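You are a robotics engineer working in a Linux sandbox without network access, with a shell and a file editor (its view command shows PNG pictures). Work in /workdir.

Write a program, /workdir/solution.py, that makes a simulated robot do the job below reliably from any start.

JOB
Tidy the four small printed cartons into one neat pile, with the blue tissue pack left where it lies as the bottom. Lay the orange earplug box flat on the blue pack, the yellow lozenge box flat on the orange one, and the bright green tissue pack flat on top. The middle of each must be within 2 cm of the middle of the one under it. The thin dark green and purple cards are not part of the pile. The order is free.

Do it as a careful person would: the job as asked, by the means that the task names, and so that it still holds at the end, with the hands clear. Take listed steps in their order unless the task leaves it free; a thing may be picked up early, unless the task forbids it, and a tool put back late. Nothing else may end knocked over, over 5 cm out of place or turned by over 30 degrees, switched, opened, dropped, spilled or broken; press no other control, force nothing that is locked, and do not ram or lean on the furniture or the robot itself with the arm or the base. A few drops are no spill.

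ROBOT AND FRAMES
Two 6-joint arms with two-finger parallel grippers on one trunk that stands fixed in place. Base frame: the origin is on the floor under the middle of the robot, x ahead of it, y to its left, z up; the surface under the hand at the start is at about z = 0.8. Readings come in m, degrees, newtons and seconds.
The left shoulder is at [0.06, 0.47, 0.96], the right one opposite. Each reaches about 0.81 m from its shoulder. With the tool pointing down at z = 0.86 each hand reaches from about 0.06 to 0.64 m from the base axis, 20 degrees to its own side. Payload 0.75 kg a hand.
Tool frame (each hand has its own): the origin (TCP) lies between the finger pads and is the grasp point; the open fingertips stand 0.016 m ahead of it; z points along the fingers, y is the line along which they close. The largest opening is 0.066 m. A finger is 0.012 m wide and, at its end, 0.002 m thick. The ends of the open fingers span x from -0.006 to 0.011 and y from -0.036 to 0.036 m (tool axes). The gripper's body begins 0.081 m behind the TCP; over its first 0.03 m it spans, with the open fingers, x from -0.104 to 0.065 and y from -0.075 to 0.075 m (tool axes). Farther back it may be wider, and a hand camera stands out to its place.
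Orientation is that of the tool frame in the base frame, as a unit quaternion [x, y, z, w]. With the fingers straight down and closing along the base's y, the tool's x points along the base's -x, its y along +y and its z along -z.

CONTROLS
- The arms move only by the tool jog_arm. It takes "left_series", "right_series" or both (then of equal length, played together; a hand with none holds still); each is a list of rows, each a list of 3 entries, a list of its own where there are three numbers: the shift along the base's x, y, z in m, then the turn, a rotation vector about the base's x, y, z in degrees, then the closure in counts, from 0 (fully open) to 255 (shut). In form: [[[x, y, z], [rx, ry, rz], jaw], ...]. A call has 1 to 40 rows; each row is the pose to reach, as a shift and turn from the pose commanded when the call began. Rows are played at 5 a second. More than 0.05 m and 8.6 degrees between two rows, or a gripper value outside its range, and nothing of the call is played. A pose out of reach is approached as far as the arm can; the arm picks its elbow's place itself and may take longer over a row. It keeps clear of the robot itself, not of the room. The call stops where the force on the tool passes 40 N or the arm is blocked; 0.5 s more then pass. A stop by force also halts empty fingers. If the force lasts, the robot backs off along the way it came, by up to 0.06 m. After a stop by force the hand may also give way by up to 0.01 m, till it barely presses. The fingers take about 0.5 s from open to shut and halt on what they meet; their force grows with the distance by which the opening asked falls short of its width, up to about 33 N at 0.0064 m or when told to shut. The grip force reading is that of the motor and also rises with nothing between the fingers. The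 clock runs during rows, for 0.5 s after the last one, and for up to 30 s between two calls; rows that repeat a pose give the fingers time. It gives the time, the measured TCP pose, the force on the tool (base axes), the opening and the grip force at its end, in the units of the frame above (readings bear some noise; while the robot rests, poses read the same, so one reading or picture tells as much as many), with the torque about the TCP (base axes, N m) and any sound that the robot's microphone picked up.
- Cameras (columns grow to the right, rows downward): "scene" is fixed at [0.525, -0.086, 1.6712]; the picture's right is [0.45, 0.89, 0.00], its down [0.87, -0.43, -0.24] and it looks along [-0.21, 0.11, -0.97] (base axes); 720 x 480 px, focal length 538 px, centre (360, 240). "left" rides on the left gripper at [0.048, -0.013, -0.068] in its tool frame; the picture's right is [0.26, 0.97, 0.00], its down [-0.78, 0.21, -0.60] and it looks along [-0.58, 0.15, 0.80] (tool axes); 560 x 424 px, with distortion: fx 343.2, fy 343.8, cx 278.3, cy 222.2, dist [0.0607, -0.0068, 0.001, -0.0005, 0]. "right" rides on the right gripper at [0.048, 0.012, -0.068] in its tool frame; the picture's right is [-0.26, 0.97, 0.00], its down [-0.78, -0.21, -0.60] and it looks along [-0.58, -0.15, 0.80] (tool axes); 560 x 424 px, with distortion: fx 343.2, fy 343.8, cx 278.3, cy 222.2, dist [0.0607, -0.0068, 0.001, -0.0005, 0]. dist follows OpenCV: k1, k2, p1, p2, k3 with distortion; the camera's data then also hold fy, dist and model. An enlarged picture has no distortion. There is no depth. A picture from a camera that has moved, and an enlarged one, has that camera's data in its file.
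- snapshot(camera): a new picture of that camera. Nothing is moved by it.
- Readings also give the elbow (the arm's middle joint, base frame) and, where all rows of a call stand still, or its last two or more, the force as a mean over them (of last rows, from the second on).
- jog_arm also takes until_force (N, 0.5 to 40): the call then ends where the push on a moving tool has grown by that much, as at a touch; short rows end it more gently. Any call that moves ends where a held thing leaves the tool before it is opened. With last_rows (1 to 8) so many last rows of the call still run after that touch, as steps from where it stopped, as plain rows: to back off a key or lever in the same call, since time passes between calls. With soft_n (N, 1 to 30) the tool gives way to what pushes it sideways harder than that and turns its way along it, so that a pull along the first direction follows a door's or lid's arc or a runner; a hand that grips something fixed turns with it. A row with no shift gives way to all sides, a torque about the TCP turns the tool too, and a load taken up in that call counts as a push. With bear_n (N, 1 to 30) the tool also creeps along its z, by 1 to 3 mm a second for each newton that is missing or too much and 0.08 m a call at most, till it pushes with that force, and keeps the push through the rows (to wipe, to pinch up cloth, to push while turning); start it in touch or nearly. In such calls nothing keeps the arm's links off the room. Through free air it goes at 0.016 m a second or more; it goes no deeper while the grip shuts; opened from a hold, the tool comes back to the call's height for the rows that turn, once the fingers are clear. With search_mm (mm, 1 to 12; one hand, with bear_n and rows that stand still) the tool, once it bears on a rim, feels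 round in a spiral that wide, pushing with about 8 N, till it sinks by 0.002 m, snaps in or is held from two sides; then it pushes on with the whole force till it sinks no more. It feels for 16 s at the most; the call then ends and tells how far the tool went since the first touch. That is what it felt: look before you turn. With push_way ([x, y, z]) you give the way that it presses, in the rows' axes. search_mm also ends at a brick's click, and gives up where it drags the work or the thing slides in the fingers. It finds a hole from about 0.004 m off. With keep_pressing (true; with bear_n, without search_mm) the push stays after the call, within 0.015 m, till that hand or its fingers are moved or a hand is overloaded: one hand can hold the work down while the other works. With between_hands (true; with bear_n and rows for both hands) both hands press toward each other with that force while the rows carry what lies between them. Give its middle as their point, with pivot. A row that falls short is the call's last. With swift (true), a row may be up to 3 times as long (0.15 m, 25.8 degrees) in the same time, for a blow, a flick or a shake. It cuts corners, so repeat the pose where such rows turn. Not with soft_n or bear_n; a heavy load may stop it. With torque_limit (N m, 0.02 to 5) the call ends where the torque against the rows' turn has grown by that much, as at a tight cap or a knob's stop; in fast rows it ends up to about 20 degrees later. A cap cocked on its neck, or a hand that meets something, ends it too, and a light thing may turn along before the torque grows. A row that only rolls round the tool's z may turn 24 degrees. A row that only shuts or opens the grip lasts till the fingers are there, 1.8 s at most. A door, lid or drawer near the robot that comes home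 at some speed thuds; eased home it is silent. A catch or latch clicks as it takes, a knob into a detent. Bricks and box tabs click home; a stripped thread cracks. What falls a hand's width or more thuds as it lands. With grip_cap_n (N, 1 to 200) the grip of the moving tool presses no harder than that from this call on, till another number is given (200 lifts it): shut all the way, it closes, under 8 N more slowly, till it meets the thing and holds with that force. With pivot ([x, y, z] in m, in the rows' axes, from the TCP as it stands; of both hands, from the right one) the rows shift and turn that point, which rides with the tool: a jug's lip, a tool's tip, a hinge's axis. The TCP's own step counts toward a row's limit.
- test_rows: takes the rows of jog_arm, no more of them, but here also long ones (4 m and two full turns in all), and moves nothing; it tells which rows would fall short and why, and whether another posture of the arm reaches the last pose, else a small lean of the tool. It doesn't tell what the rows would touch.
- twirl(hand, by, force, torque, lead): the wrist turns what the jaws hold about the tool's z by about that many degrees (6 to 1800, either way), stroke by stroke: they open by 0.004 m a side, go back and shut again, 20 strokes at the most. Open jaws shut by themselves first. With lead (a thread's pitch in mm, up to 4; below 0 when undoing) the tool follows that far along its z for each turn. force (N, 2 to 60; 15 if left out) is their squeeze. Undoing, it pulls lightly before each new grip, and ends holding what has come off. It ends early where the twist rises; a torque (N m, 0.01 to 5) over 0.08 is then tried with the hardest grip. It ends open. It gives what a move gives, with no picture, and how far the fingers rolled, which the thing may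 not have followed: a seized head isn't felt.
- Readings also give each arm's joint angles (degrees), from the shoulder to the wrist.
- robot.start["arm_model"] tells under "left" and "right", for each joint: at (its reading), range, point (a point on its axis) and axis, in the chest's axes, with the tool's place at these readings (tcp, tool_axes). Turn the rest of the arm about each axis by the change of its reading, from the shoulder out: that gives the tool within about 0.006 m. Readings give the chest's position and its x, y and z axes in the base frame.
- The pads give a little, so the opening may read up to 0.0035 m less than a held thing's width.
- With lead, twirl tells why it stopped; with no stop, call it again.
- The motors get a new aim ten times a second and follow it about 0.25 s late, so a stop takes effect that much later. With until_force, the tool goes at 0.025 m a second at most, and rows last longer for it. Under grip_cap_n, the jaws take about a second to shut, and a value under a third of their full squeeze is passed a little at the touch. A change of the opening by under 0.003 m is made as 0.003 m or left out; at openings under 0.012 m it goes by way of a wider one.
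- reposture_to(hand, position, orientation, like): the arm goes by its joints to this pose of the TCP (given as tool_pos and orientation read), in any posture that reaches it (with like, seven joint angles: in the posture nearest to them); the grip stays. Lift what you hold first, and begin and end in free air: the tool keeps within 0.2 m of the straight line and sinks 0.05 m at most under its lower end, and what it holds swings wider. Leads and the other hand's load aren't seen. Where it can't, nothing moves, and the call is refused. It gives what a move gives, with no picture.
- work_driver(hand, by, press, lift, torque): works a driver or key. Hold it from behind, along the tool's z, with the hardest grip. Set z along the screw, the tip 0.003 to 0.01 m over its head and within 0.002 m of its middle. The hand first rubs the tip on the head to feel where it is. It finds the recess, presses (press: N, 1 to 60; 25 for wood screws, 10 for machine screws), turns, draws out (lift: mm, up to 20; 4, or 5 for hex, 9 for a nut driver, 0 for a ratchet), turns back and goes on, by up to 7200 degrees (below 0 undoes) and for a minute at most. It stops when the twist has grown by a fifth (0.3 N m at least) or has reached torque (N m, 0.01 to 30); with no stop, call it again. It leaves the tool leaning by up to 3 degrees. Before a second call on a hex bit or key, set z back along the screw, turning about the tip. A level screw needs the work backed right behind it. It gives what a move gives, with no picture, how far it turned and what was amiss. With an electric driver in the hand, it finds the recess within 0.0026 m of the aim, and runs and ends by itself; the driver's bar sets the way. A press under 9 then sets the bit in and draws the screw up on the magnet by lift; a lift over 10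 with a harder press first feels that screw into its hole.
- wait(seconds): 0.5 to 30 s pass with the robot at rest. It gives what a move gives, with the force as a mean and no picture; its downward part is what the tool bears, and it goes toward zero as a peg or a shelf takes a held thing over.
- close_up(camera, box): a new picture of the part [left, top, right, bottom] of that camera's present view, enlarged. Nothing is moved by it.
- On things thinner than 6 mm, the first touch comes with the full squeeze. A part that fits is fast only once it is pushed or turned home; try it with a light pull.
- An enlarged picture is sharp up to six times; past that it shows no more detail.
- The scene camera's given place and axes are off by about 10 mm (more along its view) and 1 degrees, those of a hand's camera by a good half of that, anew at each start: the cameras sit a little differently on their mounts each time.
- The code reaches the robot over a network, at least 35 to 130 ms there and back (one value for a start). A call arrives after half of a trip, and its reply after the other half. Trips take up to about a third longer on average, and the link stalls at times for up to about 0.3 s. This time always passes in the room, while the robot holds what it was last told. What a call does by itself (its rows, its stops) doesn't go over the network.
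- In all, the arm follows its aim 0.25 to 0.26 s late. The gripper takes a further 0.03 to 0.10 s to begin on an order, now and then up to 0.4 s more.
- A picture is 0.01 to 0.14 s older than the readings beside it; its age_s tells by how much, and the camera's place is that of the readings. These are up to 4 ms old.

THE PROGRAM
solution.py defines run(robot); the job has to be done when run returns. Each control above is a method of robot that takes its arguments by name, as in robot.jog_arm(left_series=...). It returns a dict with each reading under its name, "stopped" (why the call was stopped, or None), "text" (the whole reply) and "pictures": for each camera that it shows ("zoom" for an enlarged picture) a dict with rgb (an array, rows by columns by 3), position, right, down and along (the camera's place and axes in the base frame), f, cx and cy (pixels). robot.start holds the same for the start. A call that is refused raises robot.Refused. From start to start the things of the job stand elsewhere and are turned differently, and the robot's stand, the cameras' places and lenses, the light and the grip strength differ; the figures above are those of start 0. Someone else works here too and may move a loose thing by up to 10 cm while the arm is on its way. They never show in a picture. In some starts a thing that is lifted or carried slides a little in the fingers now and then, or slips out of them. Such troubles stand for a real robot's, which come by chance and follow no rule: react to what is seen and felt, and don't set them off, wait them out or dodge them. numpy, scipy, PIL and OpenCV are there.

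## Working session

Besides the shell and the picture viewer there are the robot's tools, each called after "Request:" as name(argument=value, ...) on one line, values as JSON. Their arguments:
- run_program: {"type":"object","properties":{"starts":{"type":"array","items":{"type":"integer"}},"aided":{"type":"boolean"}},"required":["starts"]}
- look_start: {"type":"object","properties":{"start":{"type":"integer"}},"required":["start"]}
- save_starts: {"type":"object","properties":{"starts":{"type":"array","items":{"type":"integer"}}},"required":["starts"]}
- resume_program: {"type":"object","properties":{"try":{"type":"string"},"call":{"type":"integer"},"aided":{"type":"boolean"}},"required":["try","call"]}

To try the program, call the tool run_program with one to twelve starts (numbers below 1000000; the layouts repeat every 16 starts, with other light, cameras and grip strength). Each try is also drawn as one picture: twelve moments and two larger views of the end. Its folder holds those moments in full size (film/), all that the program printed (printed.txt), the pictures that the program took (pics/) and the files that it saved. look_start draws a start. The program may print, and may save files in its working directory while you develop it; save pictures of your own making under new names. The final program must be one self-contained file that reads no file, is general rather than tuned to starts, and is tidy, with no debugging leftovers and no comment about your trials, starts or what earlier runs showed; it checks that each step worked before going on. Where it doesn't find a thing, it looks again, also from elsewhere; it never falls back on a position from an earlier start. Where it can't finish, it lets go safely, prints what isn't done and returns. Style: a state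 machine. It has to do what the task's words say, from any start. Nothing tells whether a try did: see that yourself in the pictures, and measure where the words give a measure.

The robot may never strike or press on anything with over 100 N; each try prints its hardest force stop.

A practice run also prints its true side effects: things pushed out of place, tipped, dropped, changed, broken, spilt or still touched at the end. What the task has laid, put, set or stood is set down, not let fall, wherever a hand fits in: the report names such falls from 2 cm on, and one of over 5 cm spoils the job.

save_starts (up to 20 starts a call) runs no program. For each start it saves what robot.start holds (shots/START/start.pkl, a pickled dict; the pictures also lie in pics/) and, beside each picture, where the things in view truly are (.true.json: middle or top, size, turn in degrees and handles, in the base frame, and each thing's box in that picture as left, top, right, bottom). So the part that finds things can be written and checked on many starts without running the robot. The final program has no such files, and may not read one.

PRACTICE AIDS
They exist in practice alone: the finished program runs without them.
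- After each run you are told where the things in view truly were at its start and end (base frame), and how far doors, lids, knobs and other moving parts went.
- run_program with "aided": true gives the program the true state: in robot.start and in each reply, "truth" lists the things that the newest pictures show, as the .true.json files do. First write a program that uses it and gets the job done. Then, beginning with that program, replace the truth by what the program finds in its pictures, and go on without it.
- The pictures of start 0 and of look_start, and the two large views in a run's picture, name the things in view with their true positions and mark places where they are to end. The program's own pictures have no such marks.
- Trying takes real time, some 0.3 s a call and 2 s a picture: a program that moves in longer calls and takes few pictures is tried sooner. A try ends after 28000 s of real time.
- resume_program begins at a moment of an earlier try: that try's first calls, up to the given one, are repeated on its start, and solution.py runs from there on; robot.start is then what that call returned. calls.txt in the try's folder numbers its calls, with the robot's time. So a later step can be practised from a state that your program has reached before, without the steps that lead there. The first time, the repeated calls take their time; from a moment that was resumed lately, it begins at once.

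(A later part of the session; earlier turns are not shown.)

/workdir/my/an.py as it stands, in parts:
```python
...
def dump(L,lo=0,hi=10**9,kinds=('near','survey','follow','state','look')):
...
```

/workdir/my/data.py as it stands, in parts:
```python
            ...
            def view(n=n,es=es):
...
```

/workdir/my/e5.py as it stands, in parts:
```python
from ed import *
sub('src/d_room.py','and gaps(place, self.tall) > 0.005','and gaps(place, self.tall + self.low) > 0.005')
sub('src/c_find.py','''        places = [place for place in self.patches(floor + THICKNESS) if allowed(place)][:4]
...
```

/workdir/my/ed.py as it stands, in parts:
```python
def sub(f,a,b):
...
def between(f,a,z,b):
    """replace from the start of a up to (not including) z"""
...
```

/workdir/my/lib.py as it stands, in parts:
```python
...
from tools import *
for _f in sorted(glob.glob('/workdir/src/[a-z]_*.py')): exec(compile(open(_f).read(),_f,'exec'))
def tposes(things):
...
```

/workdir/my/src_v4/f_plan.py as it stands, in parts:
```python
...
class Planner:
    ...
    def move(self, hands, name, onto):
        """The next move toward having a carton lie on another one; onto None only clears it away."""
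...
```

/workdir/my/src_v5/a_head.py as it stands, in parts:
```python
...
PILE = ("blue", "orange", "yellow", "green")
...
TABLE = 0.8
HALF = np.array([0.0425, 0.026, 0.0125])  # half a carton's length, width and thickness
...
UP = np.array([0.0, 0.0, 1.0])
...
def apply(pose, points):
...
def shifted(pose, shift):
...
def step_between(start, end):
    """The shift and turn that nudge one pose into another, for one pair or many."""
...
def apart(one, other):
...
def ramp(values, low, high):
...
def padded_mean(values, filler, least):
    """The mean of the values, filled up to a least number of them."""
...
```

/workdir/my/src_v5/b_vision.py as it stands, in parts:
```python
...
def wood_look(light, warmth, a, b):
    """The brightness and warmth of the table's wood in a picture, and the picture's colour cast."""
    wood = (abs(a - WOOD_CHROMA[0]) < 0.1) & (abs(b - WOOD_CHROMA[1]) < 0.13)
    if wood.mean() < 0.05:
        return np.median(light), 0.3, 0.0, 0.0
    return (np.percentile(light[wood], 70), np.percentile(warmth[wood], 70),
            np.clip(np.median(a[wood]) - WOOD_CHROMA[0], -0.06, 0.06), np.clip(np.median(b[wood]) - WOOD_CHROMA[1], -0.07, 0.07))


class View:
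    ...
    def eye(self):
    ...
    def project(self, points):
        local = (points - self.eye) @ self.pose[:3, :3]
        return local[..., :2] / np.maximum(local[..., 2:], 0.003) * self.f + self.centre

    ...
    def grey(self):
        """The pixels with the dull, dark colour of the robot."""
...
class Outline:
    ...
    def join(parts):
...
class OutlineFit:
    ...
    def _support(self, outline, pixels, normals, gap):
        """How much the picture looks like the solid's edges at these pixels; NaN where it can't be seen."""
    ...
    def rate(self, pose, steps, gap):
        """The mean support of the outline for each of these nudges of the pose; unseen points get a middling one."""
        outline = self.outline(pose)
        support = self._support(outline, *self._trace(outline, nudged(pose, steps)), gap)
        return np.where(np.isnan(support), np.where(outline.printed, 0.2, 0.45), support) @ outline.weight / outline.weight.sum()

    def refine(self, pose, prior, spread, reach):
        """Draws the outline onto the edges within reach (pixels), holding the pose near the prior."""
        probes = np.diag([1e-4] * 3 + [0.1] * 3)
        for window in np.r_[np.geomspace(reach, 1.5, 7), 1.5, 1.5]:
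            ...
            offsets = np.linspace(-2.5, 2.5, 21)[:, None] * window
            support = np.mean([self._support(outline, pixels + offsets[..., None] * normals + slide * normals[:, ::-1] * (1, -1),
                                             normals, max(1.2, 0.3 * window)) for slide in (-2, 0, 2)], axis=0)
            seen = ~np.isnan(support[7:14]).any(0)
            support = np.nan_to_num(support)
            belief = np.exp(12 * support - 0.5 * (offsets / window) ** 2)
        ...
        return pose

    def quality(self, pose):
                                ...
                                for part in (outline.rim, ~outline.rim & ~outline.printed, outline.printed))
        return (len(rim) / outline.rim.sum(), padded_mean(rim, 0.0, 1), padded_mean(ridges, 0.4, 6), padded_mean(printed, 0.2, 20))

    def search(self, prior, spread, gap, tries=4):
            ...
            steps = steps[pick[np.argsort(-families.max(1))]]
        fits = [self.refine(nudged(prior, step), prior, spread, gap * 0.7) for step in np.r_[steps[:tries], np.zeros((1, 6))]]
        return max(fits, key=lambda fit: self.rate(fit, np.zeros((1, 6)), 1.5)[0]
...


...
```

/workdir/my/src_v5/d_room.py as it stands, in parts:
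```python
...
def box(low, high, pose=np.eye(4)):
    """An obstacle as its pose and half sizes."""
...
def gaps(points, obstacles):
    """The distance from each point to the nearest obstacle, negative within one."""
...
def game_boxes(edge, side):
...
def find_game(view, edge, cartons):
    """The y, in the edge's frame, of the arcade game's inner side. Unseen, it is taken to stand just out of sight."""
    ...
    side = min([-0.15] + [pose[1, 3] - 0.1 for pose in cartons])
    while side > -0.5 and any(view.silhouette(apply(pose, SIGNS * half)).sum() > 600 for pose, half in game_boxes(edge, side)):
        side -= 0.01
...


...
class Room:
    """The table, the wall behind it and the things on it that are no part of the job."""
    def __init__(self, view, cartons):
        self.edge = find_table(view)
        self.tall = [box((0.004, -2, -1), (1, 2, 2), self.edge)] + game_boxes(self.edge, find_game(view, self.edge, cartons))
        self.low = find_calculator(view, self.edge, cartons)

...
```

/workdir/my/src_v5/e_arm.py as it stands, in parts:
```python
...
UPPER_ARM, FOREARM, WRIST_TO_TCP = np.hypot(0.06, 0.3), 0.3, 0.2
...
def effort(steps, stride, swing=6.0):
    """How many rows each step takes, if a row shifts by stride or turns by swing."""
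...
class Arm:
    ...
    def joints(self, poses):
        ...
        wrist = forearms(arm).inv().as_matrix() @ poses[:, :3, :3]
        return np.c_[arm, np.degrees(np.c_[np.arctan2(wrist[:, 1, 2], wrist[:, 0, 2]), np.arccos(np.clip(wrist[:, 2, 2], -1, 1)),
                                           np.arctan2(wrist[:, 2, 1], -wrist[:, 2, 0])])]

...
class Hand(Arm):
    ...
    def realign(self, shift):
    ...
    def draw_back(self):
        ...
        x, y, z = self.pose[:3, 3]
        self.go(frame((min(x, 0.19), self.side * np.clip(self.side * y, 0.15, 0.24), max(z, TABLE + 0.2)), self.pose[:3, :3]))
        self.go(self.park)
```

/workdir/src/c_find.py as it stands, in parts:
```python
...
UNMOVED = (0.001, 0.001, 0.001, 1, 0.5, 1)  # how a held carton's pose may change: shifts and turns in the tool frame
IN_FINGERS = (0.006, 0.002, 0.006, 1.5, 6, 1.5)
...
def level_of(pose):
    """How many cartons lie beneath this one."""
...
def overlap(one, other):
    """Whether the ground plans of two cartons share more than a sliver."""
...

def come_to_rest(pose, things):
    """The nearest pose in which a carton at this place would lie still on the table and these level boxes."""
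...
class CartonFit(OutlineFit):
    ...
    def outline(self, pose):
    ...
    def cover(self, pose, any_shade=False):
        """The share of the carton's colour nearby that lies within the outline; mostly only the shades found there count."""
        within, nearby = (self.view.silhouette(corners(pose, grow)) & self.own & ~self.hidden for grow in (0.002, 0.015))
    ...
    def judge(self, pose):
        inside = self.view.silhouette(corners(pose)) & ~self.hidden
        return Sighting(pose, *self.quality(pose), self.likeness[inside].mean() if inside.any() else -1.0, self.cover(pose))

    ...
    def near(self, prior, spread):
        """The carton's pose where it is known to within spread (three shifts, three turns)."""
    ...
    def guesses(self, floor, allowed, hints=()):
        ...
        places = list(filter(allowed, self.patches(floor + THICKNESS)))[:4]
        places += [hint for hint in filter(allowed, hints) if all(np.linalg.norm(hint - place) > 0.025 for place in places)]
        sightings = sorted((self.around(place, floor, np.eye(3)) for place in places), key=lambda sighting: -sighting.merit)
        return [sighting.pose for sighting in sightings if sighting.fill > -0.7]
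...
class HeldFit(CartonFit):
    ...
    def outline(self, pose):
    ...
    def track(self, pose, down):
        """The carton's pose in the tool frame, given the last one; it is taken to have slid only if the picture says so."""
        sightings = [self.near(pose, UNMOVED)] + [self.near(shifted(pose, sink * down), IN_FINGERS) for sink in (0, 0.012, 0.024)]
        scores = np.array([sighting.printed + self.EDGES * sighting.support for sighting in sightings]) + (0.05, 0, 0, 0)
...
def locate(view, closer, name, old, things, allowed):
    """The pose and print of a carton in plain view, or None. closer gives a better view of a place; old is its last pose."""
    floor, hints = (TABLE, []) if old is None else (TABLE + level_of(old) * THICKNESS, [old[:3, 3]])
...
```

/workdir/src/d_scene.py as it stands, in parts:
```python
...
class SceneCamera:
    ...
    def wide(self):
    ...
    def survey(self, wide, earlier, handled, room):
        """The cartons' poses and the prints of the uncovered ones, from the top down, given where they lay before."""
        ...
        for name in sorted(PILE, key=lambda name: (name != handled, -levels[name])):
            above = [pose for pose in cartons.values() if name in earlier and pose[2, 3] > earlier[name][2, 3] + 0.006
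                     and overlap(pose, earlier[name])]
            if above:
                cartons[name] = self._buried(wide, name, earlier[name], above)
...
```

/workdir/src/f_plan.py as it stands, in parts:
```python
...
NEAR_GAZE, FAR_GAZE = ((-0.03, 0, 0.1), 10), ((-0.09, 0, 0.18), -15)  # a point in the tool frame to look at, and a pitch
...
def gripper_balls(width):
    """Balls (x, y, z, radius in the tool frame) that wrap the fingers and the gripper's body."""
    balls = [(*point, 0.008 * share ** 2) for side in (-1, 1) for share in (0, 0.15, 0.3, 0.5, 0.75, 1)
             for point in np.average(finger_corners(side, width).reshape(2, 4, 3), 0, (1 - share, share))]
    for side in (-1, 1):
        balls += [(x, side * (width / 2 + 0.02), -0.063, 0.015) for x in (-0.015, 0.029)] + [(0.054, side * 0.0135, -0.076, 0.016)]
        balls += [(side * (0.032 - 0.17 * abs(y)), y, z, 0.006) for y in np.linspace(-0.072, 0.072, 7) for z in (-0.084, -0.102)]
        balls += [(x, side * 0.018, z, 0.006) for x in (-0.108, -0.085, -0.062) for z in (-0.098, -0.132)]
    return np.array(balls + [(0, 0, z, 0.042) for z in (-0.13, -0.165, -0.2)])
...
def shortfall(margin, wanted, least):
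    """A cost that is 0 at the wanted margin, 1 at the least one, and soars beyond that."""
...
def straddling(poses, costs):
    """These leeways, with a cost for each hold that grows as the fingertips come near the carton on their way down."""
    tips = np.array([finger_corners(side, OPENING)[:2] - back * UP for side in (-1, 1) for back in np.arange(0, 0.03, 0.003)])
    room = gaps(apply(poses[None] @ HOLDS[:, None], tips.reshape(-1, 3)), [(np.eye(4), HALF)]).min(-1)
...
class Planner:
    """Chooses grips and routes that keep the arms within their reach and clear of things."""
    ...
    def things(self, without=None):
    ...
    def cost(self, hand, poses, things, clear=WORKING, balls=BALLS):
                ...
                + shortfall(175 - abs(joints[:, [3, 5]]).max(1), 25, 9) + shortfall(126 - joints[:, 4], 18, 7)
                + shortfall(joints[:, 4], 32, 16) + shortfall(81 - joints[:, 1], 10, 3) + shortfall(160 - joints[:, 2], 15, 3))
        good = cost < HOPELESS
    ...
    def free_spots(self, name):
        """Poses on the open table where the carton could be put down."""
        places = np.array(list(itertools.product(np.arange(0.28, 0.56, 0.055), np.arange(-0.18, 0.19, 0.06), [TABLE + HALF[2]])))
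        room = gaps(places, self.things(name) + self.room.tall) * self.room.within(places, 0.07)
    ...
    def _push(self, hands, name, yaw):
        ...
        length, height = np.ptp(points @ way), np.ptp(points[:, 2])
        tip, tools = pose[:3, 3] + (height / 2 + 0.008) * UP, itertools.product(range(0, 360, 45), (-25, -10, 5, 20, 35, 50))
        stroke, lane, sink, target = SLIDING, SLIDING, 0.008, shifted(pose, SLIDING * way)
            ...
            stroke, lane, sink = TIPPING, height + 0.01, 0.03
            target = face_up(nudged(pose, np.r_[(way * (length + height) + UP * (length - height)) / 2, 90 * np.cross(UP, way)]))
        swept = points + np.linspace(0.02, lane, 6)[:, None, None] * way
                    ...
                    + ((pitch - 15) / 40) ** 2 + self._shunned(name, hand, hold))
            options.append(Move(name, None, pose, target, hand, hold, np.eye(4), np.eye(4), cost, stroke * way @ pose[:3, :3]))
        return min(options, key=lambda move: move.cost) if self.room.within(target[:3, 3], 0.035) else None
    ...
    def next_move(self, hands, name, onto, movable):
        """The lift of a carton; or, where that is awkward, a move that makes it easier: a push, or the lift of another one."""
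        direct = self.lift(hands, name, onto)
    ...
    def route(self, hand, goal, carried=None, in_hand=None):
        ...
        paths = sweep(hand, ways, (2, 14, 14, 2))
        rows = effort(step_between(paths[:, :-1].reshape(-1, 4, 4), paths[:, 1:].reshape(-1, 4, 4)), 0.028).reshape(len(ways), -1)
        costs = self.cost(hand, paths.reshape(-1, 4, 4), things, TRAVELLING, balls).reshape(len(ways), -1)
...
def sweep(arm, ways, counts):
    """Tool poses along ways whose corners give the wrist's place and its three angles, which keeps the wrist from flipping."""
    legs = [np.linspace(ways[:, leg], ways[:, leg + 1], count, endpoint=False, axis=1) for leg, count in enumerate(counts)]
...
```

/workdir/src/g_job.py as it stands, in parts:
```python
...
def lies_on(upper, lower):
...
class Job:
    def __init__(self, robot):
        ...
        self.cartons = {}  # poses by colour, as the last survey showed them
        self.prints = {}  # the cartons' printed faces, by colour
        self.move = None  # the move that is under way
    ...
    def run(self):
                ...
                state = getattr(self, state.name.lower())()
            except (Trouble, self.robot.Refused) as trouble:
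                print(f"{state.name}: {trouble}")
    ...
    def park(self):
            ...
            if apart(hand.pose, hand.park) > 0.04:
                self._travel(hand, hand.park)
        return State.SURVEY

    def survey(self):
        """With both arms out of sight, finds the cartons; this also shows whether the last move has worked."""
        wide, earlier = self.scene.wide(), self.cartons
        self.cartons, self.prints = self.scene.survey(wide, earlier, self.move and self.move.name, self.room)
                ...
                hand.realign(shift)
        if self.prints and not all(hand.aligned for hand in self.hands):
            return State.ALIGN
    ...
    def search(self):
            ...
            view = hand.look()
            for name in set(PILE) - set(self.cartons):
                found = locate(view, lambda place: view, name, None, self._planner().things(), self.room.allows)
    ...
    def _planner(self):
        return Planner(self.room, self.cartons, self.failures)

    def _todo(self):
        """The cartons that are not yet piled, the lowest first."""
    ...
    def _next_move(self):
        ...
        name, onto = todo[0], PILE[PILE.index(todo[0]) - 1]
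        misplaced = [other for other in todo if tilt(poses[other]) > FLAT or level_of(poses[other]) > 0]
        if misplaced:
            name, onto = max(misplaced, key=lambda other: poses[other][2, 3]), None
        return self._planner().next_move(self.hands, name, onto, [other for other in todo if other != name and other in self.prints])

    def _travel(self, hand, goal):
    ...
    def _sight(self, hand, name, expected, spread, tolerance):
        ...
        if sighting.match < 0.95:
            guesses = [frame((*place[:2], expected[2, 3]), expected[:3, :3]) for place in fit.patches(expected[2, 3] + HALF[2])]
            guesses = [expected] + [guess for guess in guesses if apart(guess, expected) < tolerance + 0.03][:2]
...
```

```bash
cd /workdir/my && for r in 1009 1010 1012 1008 1013; do echo == $r; python an.py 024_start$r 0 700 survey,state | cut -c1-170 | tail -n +5; done
```

```text
== 1009
 40 survey  b(0.560 0.078 0.813 h31 t0.0) o(0.393 -0.143 0.813 h-0 t0.0) y(0.425 0.105 0.813 h-0 t0.0) g(0.304 0.013 0.813 h-0 t0.0)
 40 plan    corr [-0.011  0.013 -0.01   0.021] ('orange', 'blue', 'right', 'p50', 'c1.4')
 83 survey  o(0.561 0.075 0.838 h31 t0.0) b(0.560 0.078 0.813 h31 t0.0) y(0.425 0.105 0.813 h-0 t0.0) g(0.304 0.013 0.813 h-0 t0.0)
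 83 plan    corr [-0.011  0.013 -0.01   0.021] ('yellow', 'orange', 'right', 'p50', 'c3.1')
111 survey  y(0.433 0.064 0.813 h5 t0.0) o(0.561 0.075 0.838 h31 t0.0) b(0.560 0.078 0.813 h31 t0.0) g(0.304 0.013 0.813 h-0 t0.0)
111 plan    corr [-0.011  0.013 -0.01   0.021] ('yellow', 'orange', 'right', 'p45', 'c3.0')
154 survey  y(0.563 0.075 0.863 h32 t0.0) o(0.561 0.075 0.838 h31 t0.0) b(0.560 0.078 0.813 h31 t0.0) g(0.304 0.013 0.813 h180 t0.0)
154 plan    corr [-0.011  0.013 -0.01   0.021] ('green', 'yellow', 'right', 'p50', 'c2.0')
202 survey  g(0.566 0.074 0.888 h32 t0.0) y(0.563 0.075 0.863 h32 t0.0) o(0.561 0.075 0.838 h31 t0.0) b(0.560 0.078 0.813 h31 t0.0)
202 plan    corr [-0.011  0.013 -0.01   0.021] None
== 1010
 38 survey  b(0.485 -0.018 0.813 h89 t0.0) o(0.349 -0.194 0.813 h-0 t0.0) y(0.345 0.169 0.813 h-0 t0.0) g(0.375 -0.111 0.813 h-0 t0.0)
 38 plan    corr [ 0.007 -0.003  0.006 -0.009] ('orange', 'blue', 'right', 'p30', 'c0.2')
 67 survey  o(0.400 -0.178 0.813 h5 t0.0) b(0.485 -0.018 0.813 h89 t0.0) y(0.345 0.169 0.813 h-0 t0.0) g(0.374 -0.109 0.813 h2 t0.0)
 67 plan    corr [ 0.007 -0.003  0.006 -0.009] ('orange', 'blue', 'right', 'p30', 'c1.1')
109 survey  o(0.485 -0.018 0.838 h89 t0.0) b(0.485 -0.018 0.813 h89 t0.0) y(0.345 0.169 0.813 h-0 t0.0) g(0.374 -0.106 0.813 h3 t0.0)
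109 plan    corr [ 0.007 -0.003  0.006 -0.009] ('yellow', 'orange', 'left', 'p40', 'c0.5')
155 survey  y(0.484 -0.018 0.863 h89 t0.0) o(0.485 -0.018 0.838 h89 t0.0) b(0.485 -0.018 0.813 h89 t0.0) g(0.374 -0.106 0.813 h3 t0.0)
155 plan    corr [ 0.007 -0.003  0.006 -0.009] ('green', 'yellow', 'right', 'p35', 'c0.3')
198 survey  g(0.485 -0.019 0.888 h89 t0.0) y(0.484 -0.018 0.863 h89 t0.0) o(0.485 -0.018 0.838 h89 t0.0) b(0.485 -0.018 0.813 h89 t0.0)
198 plan    corr [ 0.007 -0.003  0.006 -0.009] None
== 1012
 36 survey  b(0.561 0.141 0.813 h44 t0.0) o(0.323 -0.038 0.813 h0 t0.0) y(0.400 0.203 0.813 h0 t0.0) g(0.398 0.044 0.813 h-180 t0.0)
 36 plan    corr [-0.003 -0.005 -0.001  0.002] ('orange', 'blue', 'left', 'p25', 'c1.0')
 57 survey  o(0.275 -0.088 0.813 h4 t0.0) b(0.561 0.141 0.813 h44 t0.0) y(0.400 0.203 0.813 h0 t0.0) g(0.398 0.044 0.813 h0 t0.0)
 57 plan    corr [-0.003 -0.005 -0.001  0.002] ('orange', 'blue', 'left', 'p30', 'c1.9')
102 survey  o(0.559 0.145 0.838 h42 t0.0) b(0.561 0.141 0.813 h44 t0.0) y(0.400 0.203 0.813 h0 t0.0) g(0.398 0.044 0.813 h-180 t0.0)
102 plan    corr [-0.003 -0.005 -0.001  0.002] ('yellow', 'orange', 'left', 'p35', 'c1.0')
146 survey  y(0.561 0.143 0.863 h41 t0.0) o(0.559 0.145 0.838 h42 t0.0) b(0.561 0.141 0.813 h44 t0.0) g(0.398 0.044 0.813 h0 t0.0)
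146 plan    corr [-0.003 -0.005 -0.001  0.002] ('green', 'yellow', 'left', 'p30', 'c1.2')
193 survey  g(0.563 0.145 0.888 h42 t0.0) y(0.561 0.143 0.863 h41 t0.0) o(0.559 0.145 0.838 h42 t0.0) b(0.561 0.141 0.813 h44 t0.0)
193 plan    corr [-0.003 -0.005 -0.001  0.002] None
== 1008
 38 survey  b(0.469 0.007 0.813 h21 t0.0) o(0.581 -0.089 0.813 h0 t0.0) y(0.422 0.091 0.813 h0 t0.0) g(0.392 -0.098 0.812 h180 t0.0)
 38 plan    corr [ 0.003 -0.022 -0.003 -0.018] ('orange', 'blue', 'right', 'p40', 'c0.5')
 56 survey  o(0.489 -0.119 0.813 h179 t0.0) b(0.469 0.007 0.813 h21 t0.0) y(0.422 0.091 0.813 h0 t0.0) g(0.392 -0.098 0.812 h-0 t0.0)
 56 plan    corr [ 0.003 -0.022 -0.003 -0.018] ('orange', 'blue', 'right', 'p30', 'c0.7')
 98 survey  o(0.470 0.006 0.838 h21 t0.0) b(0.469 0.007 0.813 h21 t0.0) y(0.422 0.091 0.813 h0 t0.0) g(0.392 -0.098 0.812 h180 t0.0)
 98 plan    corr [ 0.003 -0.022 -0.003 -0.018] ('yellow', 'orange', 'left', 'p35', 'c0.7')
141 survey  y(0.470 0.005 0.863 h21 t0.0) o(0.470 0.006 0.838 h21 t0.0) b(0.469 0.007 0.813 h21 t0.0) g(0.392 -0.098 0.812 h180 t0.0)
141 plan    corr [ 0.003 -0.022 -0.003 -0.018] ('green', 'yellow', 'right', 'p35', 'c0.4')
187 survey  g(0.470 0.007 0.888 h21 t0.0) y(0.470 0.005 0.863 h21 t0.0) o(0.470 0.006 0.838 h21 t0.0) b(0.469 0.007 0.813 h21 t0.0)
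187 plan    corr [ 0.003 -0.022 -0.003 -0.018] None
== 1013
 38 survey  b(0.498 0.031 0.813 h98 t0.0) o(0.536 -0.237 0.813 h0 t0.0) y(0.634 0.092 0.813 h-180 t0.0) g(0.398 -0.141 0.813 h-180 t0.0)
 38 plan    corr [ 0.016 -0.025  0.013 -0.029] ('orange', None, 'right', 'p35', 'c0.8')
 65 survey  o(0.540 -0.172 0.813 h-180 t0.0) b(0.498 0.031 0.813 h98 t0.0) y(0.634 0.092 0.813 h-180 t0.0) g(0.398 -0.141 0.813 h0 t0.0)
 65 plan    corr [ 0.016 -0.025  0.013 -0.029] ('orange', 'blue', 'right', 'p40', 'c1.7')
111 survey  o(0.497 0.032 0.838 h98 t0.0) b(0.498 0.031 0.813 h98 t0.0) y(0.634 0.092 0.813 h0 t0.0) g(0.398 -0.141 0.813 h-180 t0.0)
111 plan    corr [ 0.016 -0.025  0.013 -0.029] ('yellow', 'orange', 'left', 'p40', 'c0.4')
155 survey  y(0.499 0.032 0.863 h98 t0.0) o(0.497 0.032 0.838 h98 t0.0) b(0.498 0.031 0.813 h98 t0.0) g(0.398 -0.141 0.813 h-180 t0.0)
155 plan    corr [ 0.016 -0.025  0.013 -0.029] ('green', 'yellow', 'right', 'p50', 'c1.6')
203 survey  g(0.500 0.033 0.888 h97 t0.0) y(0.499 0.032 0.863 h98 t0.0) o(0.497 0.032 0.838 h98 t0.0) b(0.498 0.031 0.813 h98 t0.0)
203 plan    corr [ 0.016 -0.025  0.013 -0.029] None
```

```bash
cd /workdir && cp -r src my/src_v6 && awk 'length>120 {print FILENAME":"FNR": "$0}' src/*.py | wc -l;  awk 'length>120 && length<124 {print FILENAME":"FNR": "$0}' src/*.py; python -c "import black" 2>&1
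```

```text
42
src/b_vision.py:70:             strength = ramp(self.chroma + 0.35 * glow, 0.62, 0.74) * ramp(self.features[..., 1] + 0.6 * glow, 0.38, 0.44)
src/c_find.py:115:         self.hidden = view.hidden | (cv2.morphologyEx(view.grey().astype(np.uint8), cv2.MORPH_OPEN, np.ones((7, 7))) > 0)
src/c_find.py:134:         within, nearby = (self.view.silhouette(corners(pose, grow)) & self.own & ~self.hidden for grow in (0.002, 0.015))
src/c_find.py:209:         scores = np.array([sighting.printed + self.EDGES * sighting.support for sighting in sightings]) + (0.05, 0, 0, 0)
src/d_scene.py:60:             things = [(pose, HALF) for other, pose in {**earlier, **cartons}.items() if other != name and tilt(pose) < FLAT
src/e_arm.py:84:         return frames(self.elbows(joints) + forearm.apply(FOREARM * UP) + tool.apply(WRIST_TO_TCP * UP), tool.as_matrix())
src/f_plan.py:5: NEAR_GAZE, FAR_GAZE = ((-0.03, 0, 0.1), 10), ((-0.09, 0, 0.18), -15)  # a point in the tool frame to look at, and a pitch
src/f_plan.py:10: WORKING, TRAVELLING = (0.008, -0.002, 0.004), (0.025, 0.003, 0.035)  # room from things, wanted and least; from the table
src/f_plan.py:119:         tall = np.minimum((gaps(points, self.room.tall) - balls[:, 3]).min(1), gaps(forearm, self.room.tall).min(1) - 0.04)
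src/f_plan.py:250:             points = apply(in_hand, np.array(list(itertools.product((-1, -0.5, 0, 0.5, 1), (-1, 0, 1), (-1, 1)))) * HALF)
src/f_plan.py:272:     legs = [np.linspace(ways[:, leg], ways[:, leg + 1], count, endpoint=False, axis=1) for leg, count in enumerate(counts)]
src/g_job.py:124:         """Looks at the most open carton with a hand's camera, to learn how its places differ from the scene camera's."""
src/g_job.py:253:             if not (lower in self.cartons and upper in self.cartons and lies_on(self.cartons[upper], self.cartons[lower])):
Traceback (most recent call last):
  File "<string>", line 1, in <module>
    import black
ModuleNotFoundError: No module named 'black'
```

```bash
cd /workdir/my && cat > wrap.py <<'EOF'
from ed import *
import ast,glob
def tree():
    t=ast.parse(''.join(open(f).read() for f in sorted(glob.glob('/workdir/src/[a-z]_*.py'))))
    for n in ast.walk(t):
        if isinstance(n,(ast.FunctionDef,ast.ClassDef)) and ast.get_docstring(n): n.body=n.body[1:] or [ast.Pass()]
    return ast.dump(t)
before=tree()
def brk(f,a,b,indent=None):
    """break the line that contains a+' '+b between them, aligned with the innermost open bracket"""
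    p='/workdir/src/'+f; s=open(p).read(); k=a+' '+b; assert s.count(k)==1,(f,k,s.count(k))
    i=s.index(k)+len(a); ls=s.rfind('\n',0,i)+1
    if indent is None:
        st=[]
        for j,c in enumerate(s[ls:i]):
            if c in '([{': st.append(j+1)
            if c in ')]}' and st: st.pop()
        indent=st[-1] if st else len(s[ls:i])-len(s[ls:i].lstrip())
    open(p,'w').write(s[:i]+'\n'+' '*indent+s[i+1:])
def paren(f,a,b): sub('src/'+f,a,b)
brk('b_vision.py','-0.06, 0.06),','np.clip(np.median(b')
paren('b_vision.py','strength = ramp(self.chroma + 0.35 * glow, 0.62, 0.74) * ramp(self.features[..., 1] + 0.6 * glow, 0.38, 0.44)','strength = (ramp(self.chroma + 0.35 * glow, 0.62, 0.74) * ramp(self.features[..., 1] + 0.6 * glow, 0.38, 0.44))')
brk('b_vision.py','0.62, 0.74)','* ramp(self.features')
paren('b_vision.py','return np.where(np.isnan(support), np.where(outline.printed, 0.2, 0.45), support) @ outline.weight / outline.weight.sum()','return (np.where(np.isnan(support), np.where(outline.printed, 0.2, 0.45), support) @ outline.weight / outline.weight.sum())')
brk('b_vision.py','0.45), support)','@ outline.weight')
between('src/b_vision.py','            support = np.mean([self._support(outline, pixels + offsets','            seen = ~np','''            support = np.mean([
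                self._support(outline, pixels + offsets[..., None] * normals + slide * normals[:, ::-1] * (1, -1),
                              normals, max(1.2, 0.3 * window)) for slide in (-2, 0, 2)], axis=0)
''')
brk('b_vision.py','outline.rim.sum(),','padded_mean(rim')
brk('b_vision.py','spread, gap * 0.7)','for step in')
paren('c_find.py','self.hidden = view.hidden | (cv2.morphologyEx(view.grey().astype(np.uint8), cv2.MORPH_OPEN, np.ones((7, 7))) > 0)','self.hidden = (view.hidden | (cv2.morphologyEx(view.grey().astype(np.uint8), cv2.MORPH_OPEN, np.ones((7, 7))) > 0))')
brk('c_find.py','self.hidden = (view.hidden','| (cv2')
paren('c_find.py',"""The share of the carton's colour nearby that lies within the outline; mostly only the shades found there count.""","""The share of the carton's colour nearby that lies within the outline, by default of the shades found there.""")
brk('c_find.py','& self.own & ~self.hidden','for grow in')
brk('c_find.py','if inside.any() else -1.0,','self.cover(pose)')
brk('c_find.py','for hint in filter(allowed, hints)','if all(')
brk('c_find.py','for place in places),','key=lambda sighting')
paren('c_find.py',"""The carton's pose in the tool frame, given the last one; it is taken to have slid only if the picture says so.""","""The carton's pose in the tool frame, given the last one; it has slid only if the picture says so.""")
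brk('c_find.py','sink * down), IN_FINGERS)','for sink in')
brk('c_find.py','self.EDGES * sighting.support','for sighting in sightings])')
paren('c_find.py',"""The pose and print of a carton in plain view, or None. closer gives a better view of a place; old is its last pose.""","""The pose and print of a carton in plain view, or None. closer views a place better; old is the last pose.""")
brk('d_room.py','.sum() > 600','for pose, half in game_boxes')
paren('d_room.py','self.tall = [box((0.004, -2, -1), (1, 2, 2), self.edge)] + game_boxes(self.edge, find_game(view, self.edge, cartons))','self.tall = ([box((0.004, -2, -1), (1, 2, 2), self.edge)] + game_boxes(self.edge, find_game(view, self.edge, cartons)))')
brk('d_room.py','(1, 2, 2), self.edge)]','+ game_boxes')
brk('d_scene.py','{**earlier, **cartons}.items()','if other != name and tilt')
brk('e_arm.py','wrist[:, 0, 2]),','np.arccos(np.clip(wrist')
brk('e_arm.py','tool.apply(WRIST_TO_TCP * UP),','tool.as_matrix()')
brk('e_arm.py','max(z, TABLE + 0.2)),','self.pose[:3, :3]')
paren('f_plan.py','''NEAR_GAZE, FAR_GAZE = ((-0.03, 0, 0.1), 10), ((-0.09, 0, 0.18), -15)  # a point in the tool frame to look at, and a pitch''','''NEAR_GAZE, FAR_GAZE = ((-0.03, 0, 0.1), 10), ((-0.09, 0, 0.18), -15)  # where to look in the tool frame, and the pitch''')
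paren('f_plan.py','''WORKING, TRAVELLING = (0.008, -0.002, 0.004), (0.025, 0.003, 0.035)  # room from things, wanted and least; from the table''','''# Clearances: the wanted and the least one from things, and the wanted one from the table.
WORKING, TRAVELLING = (0.008, -0.002, 0.004), (0.025, 0.003, 0.035)''')
brk('f_plan.py','(side * (0.032 - 0.17 * abs(y)), y, z, 0.006)','for y in')
brk('f_plan.py','(x, side * (width / 2 + 0.02), -0.063, 0.015)','for x in')
brk('f_plan.py','[:2] - back * UP','for side in')
brk('f_plan.py','shortfall(81 - joints[:, 1], 10, 3)','+ shortfall(160')
brk('f_plan.py','- balls[:, 3]).min(1),','gaps(forearm')
brk('f_plan.py','np.arange(-0.18, 0.19, 0.06),','[TABLE + HALF[2]]')
brk('f_plan.py','range(0, 360, 45),','(-25, -10, 5')
brk('f_plan.py','UP * (length - height)) / 2,','90 * np.cross')
brk('f_plan.py','np.eye(4), np.eye(4), cost,','stroke * way @')
paren('f_plan.py','''The lift of a carton; or, where that is awkward, a move that makes it easier: a push, or the lift of another one.''','''The lift of a carton; or, where that is awkward, a push or another carton's lift that makes it easier.''')
brk('f_plan.py','(-1, -0.5, 0, 0.5, 1),','(-1, 0, 1), (-1, 1)')
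brk('f_plan.py','paths[:, 1:].reshape(-1, 4, 4)),','0.028)')
paren('f_plan.py','''Tool poses along ways whose corners give the wrist's place and its three angles, which keeps the wrist from flipping.''','''Tool poses along ways whose corners give the wrist's place and its three angles, so that it doesn't flip.''')
brk('f_plan.py','endpoint=False, axis=1)','for leg, count')
paren('g_job.py','''Looks at the most open carton with a hand's camera, to learn how its places differ from the scene camera's.''','''Looks at the most open carton with a hand's camera, to learn how it differs from the scene camera.''')
brk('g_job.py','upper in self.cartons','and lies_on(')
brk('g_job.py','next_move(self.hands, name, onto,','[other for other')
brk('g_job.py','expected[2, 3]), expected[:3, :3])','for place in')
print(before==tree())
EOF
python wrap.py; cd ..; awk 'length>120 {print FILENAME":"FNR": "$0}' src/*.py; diff -r my/src_v6 src | grep '^>' 
```

```text
True
src/c_find.py:134:         """The share of the carton's colour nearby that lies within the outline, by default of the shades found there."""
>             np.clip(np.median(a[wood]) - WOOD_CHROMA[0], -0.06, 0.06),
>             np.clip(np.median(b[wood]) - WOOD_CHROMA[1], -0.07, 0.07))
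>             strength = (ramp(self.chroma + 0.35 * glow, 0.62, 0.74)
>                         * ramp(self.features[..., 1] + 0.6 * glow, 0.38, 0.44))
>         return (np.where(np.isnan(support), np.where(outline.printed, 0.2, 0.45), support)
>                 @ outline.weight / outline.weight.sum())
>             support = np.mean([
>                 self._support(outline, pixels + offsets[..., None] * normals + slide * normals[:, ::-1] * (1, -1),
>                               normals, max(1.2, 0.3 * window)) for slide in (-2, 0, 2)], axis=0)
>         return (len(rim) / outline.rim.sum(),
>                 padded_mean(rim, 0.0, 1), padded_mean(ridges, 0.4, 6), padded_mean(printed, 0.2, 20))
>         fits = [self.refine(nudged(prior, step), prior, spread, gap * 0.7)
>                 for step in np.r_[steps[:tries], np.zeros((1, 6))]]
>         self.hidden = (view.hidden
>                        | (cv2.morphologyEx(view.grey().astype(np.uint8), cv2.MORPH_OPEN, np.ones((7, 7))) > 0))
>         """The share of the carton's colour nearby that lies within the outline, by default of the shades found there."""
>         within, nearby = (self.view.silhouette(corners(pose, grow)) & self.own & ~self.hidden
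>                           for grow in (0.002, 0.015))
>         return Sighting(pose, *self.quality(pose), self.likeness[inside].mean() if inside.any() else -1.0,
>                         self.cover(pose))
>         places += [hint for hint in filter(allowed, hints)
>                    if all(np.linalg.norm(hint - place) > 0.025 for place in places)]
>         sightings = sorted((self.around(place, floor, np.eye(3)) for place in places),
>                            key=lambda sighting: -sighting.merit)
>         """The carton's pose in the tool frame, given the last one; it has slid only if the picture says so."""
>         sightings = [self.near(pose, UNMOVED)] + [self.near(shifted(pose, sink * down), IN_FINGERS)
>                                                   for sink in (0, 0.012, 0.024)]
>         scores = np.array([sighting.printed + self.EDGES * sighting.support
>                            for sighting in sightings]) + (0.05, 0, 0, 0)
>     """The pose and print of a carton in plain view, or None. closer views a place better; old is the last pose."""
>     while side > -0.5 and any(view.silhouette(apply(pose, SIGNS * half)).sum() > 600
>                               for pose, half in game_boxes(edge, side)):
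>         self.tall = ([box((0.004, -2, -1), (1, 2, 2), self.edge)]
>                      + game_boxes(self.edge, find_game(view, self.edge, cartons)))
>             things = [(pose, HALF) for other, pose in {**earlier, **cartons}.items()
>                       if other != name and tilt(pose) < FLAT
>         return np.c_[arm, np.degrees(np.c_[np.arctan2(wrist[:, 1, 2], wrist[:, 0, 2]),
>                                            np.arccos(np.clip(wrist[:, 2, 2], -1, 1)),
>         return frames(self.elbows(joints) + forearm.apply(FOREARM * UP) + tool.apply(WRIST_TO_TCP * UP),
>                       tool.as_matrix())
>         self.go(frame((min(x, 0.19), self.side * np.clip(self.side * y, 0.15, 0.24), max(z, TABLE + 0.2)),
>                       self.pose[:3, :3]))
> NEAR_GAZE, FAR_GAZE = ((-0.03, 0, 0.1), 10), ((-0.09, 0, 0.18), -15)  # where to look in the tool frame, and the pitch
> # Clearances: the wanted and the least one from things, and the wanted one from the table.
> WORKING, TRAVELLING = (0.008, -0.002, 0.004), (0.025, 0.003, 0.035)
>         balls += [(x, side * (width / 2 + 0.02), -0.063, 0.015)
>                   for x in (-0.015, 0.029)] + [(0.054, side * 0.0135, -0.076, 0.016)]
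>         balls += [(side * (0.032 - 0.17 * abs(y)), y, z, 0.006)
>                   for y in np.linspace(-0.072, 0.072, 7) for z in (-0.084, -0.102)]
>     tips = np.array([finger_corners(side, OPENING)[:2] - back * UP
>                      for side in (-1, 1) for back in np.arange(0, 0.03, 0.003)])
>                 + shortfall(joints[:, 4], 32, 16) + shortfall(81 - joints[:, 1], 10, 3)
>                 + shortfall(160 - joints[:, 2], 15, 3))
>         tall = np.minimum((gaps(points, self.room.tall) - balls[:, 3]).min(1),
>                           gaps(forearm, self.room.tall).min(1) - 0.04)
>         places = np.array(list(itertools.product(np.arange(0.28, 0.56, 0.055), np.arange(-0.18, 0.19, 0.06),
>                                                  [TABLE + HALF[2]])))
>         tip, tools = pose[:3, 3] + (height / 2 + 0.008) * UP, itertools.product(range(0, 360, 45),
>                                                                                 (-25, -10, 5, 20, 35, 50))
>             target = face_up(nudged(pose, np.r_[(way * (length + height) + UP * (length - height)) / 2,
>                                                 90 * np.cross(UP, way)]))
>             options.append(Move(name, None, pose, target, hand, hold, np.eye(4), np.eye(4), cost,
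>                                 stroke * way @ pose[:3, :3]))
>         """The lift of a carton; or, where that is awkward, a push or another carton's lift that makes it easier."""
>             points = apply(in_hand, np.array(list(itertools.product((-1, -0.5, 0, 0.5, 1),
>                                                                     (-1, 0, 1), (-1, 1)))) * HALF)
>         rows = effort(step_between(paths[:, :-1].reshape(-1, 4, 4), paths[:, 1:].reshape(-1, 4, 4)),
>                       0.028).reshape(len(ways), -1)
>     """Tool poses along ways whose corners give the wrist's place and its three angles, so that it doesn't flip."""
>     legs = [np.linspace(ways[:, leg], ways[:, leg + 1], count, endpoint=False, axis=1)
>             for leg, count in enumerate(counts)]
>         """Looks at the most open carton with a hand's camera, to learn how it differs from the scene camera."""
>             if not (lower in self.cartons and upper in self.cartons
>                     and lies_on(self.cartons[upper], self.cartons[lower])):
>         return self._planner().next_move(self.hands, name, onto,
>                                          [other for other in todo if other != name and other in self.prints])
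>             guesses = [frame((*place[:2], expected[2, 3]), expected[:3, :3])
>                        for place in fit.patches(expected[2, 3] + HALF[2])]
```

```bash
cd /workdir/my && python - <<'EOF'
from ed import *
sub('src/c_find.py','''that lies within the outline, by default of the shades found there."""''','''that lies within the outline; by default, only of its shades."""''')
sub('src/c_find.py','''        sightings = [self.near(pose, UNMOVED)] + [self.near(shifted(pose, sink * down), IN_FINGERS)
                                                  for sink in (0, 0.012, 0.024)]
        scores = np.array([sighting.printed + self.EDGES * sighting.support
                           for sighting in sightings]) + (0.05, 0, 0, 0)
''','''        sightings = [self.near(pose, UNMOVED)]
        sightings += [self.near(shifted(pose, sink * down), IN_FINGERS) for sink in (0, 0.012, 0.024)]
        scores = np.array([seen.printed + self.EDGES * seen.support for seen in sightings]) + (0.05, 0, 0, 0)
''')
sub('src/c_find.py','''        self.hidden = (view.hidden
                       | (cv2.morphologyEx(view.grey().astype(np.uint8), cv2.MORPH_OPEN, np.ones((7, 7))) > 0))
''','''        arms = cv2.morphologyEx(view.grey().astype(np.uint8), cv2.MORPH_OPEN, np.ones((7, 7))) > 0
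        self.hidden = view.hidden | arms
''')
sub('src/f_plan.py','''        balls += [(x, side * (width / 2 + 0.02), -0.063, 0.015)
                  for x in (-0.015, 0.029)] + [(0.054, side * 0.0135, -0.076, 0.016)]
''','''        balls += [(x, side * (width / 2 + 0.02), -0.063, 0.015) for x in (-0.015, 0.029)]
        balls += [(0.054, side * 0.0135, -0.076, 0.016)]
''')
sub('src/f_plan.py','''        tip, tools = pose[:3, 3] + (height / 2 + 0.008) * UP, itertools.product(range(0, 360, 45),
                                                                                (-25, -10, 5, 20, 35, 50))
''','''        tip = pose[:3, 3] + (height / 2 + 0.008) * UP
        tools = itertools.product(range(0, 360, 45), (-25, -10, 5, 20, 35, 50))
''')
sub('src/f_plan.py','''            points = apply(in_hand, np.array(list(itertools.product((-1, -0.5, 0, 0.5, 1),
                                                                    (-1, 0, 1), (-1, 1)))) * HALF)
''','''            shares = np.array(list(itertools.product((-1, -0.5, 0, 0.5, 1), (-1, 0, 1), (-1, 1))))
            points = apply(in_hand, shares * HALF)
''')
sub('src/f_plan.py','''        rows = effort(step_between(paths[:, :-1].reshape(-1, 4, 4), paths[:, 1:].reshape(-1, 4, 4)),
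                      0.028).reshape(len(ways), -1)
''','''        steps = step_between(paths[:, :-1].reshape(-1, 4, 4), paths[:, 1:].reshape(-1, 4, 4))
        rows = effort(steps, 0.028).reshape(len(ways), -1)
''')
# memory of lost cartons
sub('src/c_find.py','''def come_to_rest(''','''def lying_over(pose, cartons):
    """The poses of those cartons that cover this one."""
    return [other for other in cartons.values() if other[2, 3] > pose[2, 3] + 0.006 and overlap(other, pose)]


def come_to_rest(''')
between('src/d_scene.py','''            above = [pose for pose in cartons.values()''','''            if above:''','''            above = name in earlier and lying_over(earlier[name], cartons)
''')
sub('src/g_job.py','''        self.prints = {}  #''','''        self.last_seen = {}  # their poses before that survey, also of those that it has missed
        self.prints = {}  #''')
between('src/g_job.py','''        wide, earlier = self.scene.wide(), self.cartons''','''        if self.prints and not all''','''        wide, self.last_seen = self.scene.wide(), {**self.last_seen, **self.cartons}
        self.cartons, self.prints = self.scene.survey(wide, self.last_seen, self.move and self.move.name, self.room)
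        self.room, self.move = Room(wide, list(self.cartons.values())), None
        if self.mismatch:
            (hand, name, shift), self.mismatch = self.mismatch, None
            if name in self.cartons and apart(self.cartons[name], self.last_seen[name]) < 0.005:
                hand.realign(shift)
''')
between('src/g_job.py','''            for name in set(PILE) - set(self.cartons):''','''            self._travel(hand, hand.park)
            if len''','''            for name in [name for name in reversed(PILE) if name not in self.cartons]:
                old = self.last_seen.get(name)
                if old is not None and lying_over(old, self.cartons):
                    self.cartons[name] = old
                elif found := locate(view, lambda place: view, name, old, self._supports(name), self.room.allows):
                    self.cartons[name], self.prints[name] = found
''')
sub('src/g_job.py','''    def _todo(self):''','''    def _supports(self, name):
        """The things that a carton may be lying on."""
        return Planner(self.room, {**self.last_seen, **self.cartons}).things(name)

    def _todo(self):''')
sub('src/g_job.py','except (Trouble, self.robot.Refused) as trouble:','except (Trouble, self.robot.Refused, ValueError, cv2.error) as trouble:')
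EOF
python --version; sed -n '/def survey/,/def align/p' ../src/g_job.py
cat sab.py > sab2.py; cat >> sab2.py <<'EOF'

_locate=locate; _blind={}
def locate(view,closer,name,old,things,allowed):
    if NOW['state']=='survey' and old is not None and level_of(old)==PILE.index(name)>0 and name in('orange','yellow'):
        out=_locate(view,closer,name,old,things,allowed)
        if out and level_of(out[0])==level_of(old) and name not in _blind:
            _blind[name]=1; print('blind',name); return None
        return out
    return _locate(view,closer,name,old,things,allowed)
EOF
./build.sh dev sab2.py
```

```text
Python 3.13.15
    def survey(self):
        """With both arms out of sight, finds the cartons; this also shows whether the last move has worked."""
        wide, self.last_seen = self.scene.wide(), {**self.last_seen, **self.cartons}
        self.cartons, self.prints = self.scene.survey(wide, self.last_seen, self.move and self.move.name, self.room)
        self.room, self.move = Room(wide, list(self.cartons.values())), None
        if self.mismatch:
            (hand, name, shift), self.mismatch = self.mismatch, None
            if name in self.cartons and apart(self.cartons[name], self.last_seen[name]) < 0.005:
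                hand.realign(shift)
        if self.prints and not all(hand.aligned for hand in self.hands):
            return State.ALIGN
        return State.SEARCH if len(self.cartons) < len(PILE) else State.PLAN

    def search(self):
        """Looks over the table with the hands' cameras for what the scene camera doesn't show."""
        for spot in self._planner().lookouts():
            vantages = {hand: self._planner().vantage(hand, spot, FAR_GAZE) for hand in self.hands}
            hand = min(vantages, key=lambda hand: vantages[hand][1])
            if vantages[hand][1] > HOPELESS:
                continue
            self._travel(hand, vantages[hand][0])
            view = hand.look()
            for name in [name for name in reversed(PILE) if name not in self.cartons]:
                old = self.last_seen.get(name)
                if old is not None and lying_over(old, self.cartons):
                    self.cartons[name] = old
                elif found := locate(view, lambda place: view, name, old, self._supports(name), self.room.allows):
                    self.cartons[name], self.prints[name] = found
            self._travel(hand, hand.park)
            if len(self.cartons) == len(PILE):
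                return State.PLAN
        if State.SEARCH in self.troubles:
            return State.GIVE_UP
        raise Trouble("not in sight: " + ", ".join(name for name in PILE if name not in self.cartons))

    def align(self):
1681 solution.py
```

```bash
cd /workdir/my && python - <<'EOF'
from ed import *
between('src/g_job.py','''    def _supports(self, name):''','''    def _todo(self):''','')
sub('src/g_job.py','''return Planner(self.room, self.cartons, self.failures)''','''return Planner(self.room, {**self.last_seen, **self.cartons}, self.failures)''')
sub('src/g_job.py','''                old = self.last_seen.get(name)
''','''                old, things = self.last_seen.get(name), self._planner().things(name)
''')
sub('src/g_job.py','''old, self._supports(name), self.room.allows)''','''old, things, self.room.allows)''')
EOF
./build.sh dev sab2.py; awk 'length>120 {print FILENAME":"FNR": "$0}' ../src/*.py; python t14.py > /tmp/after3.txt; diff /tmp/after2.txt /tmp/after3.txt && echo same plans
```

```text
1677 solution.py
same plans
```

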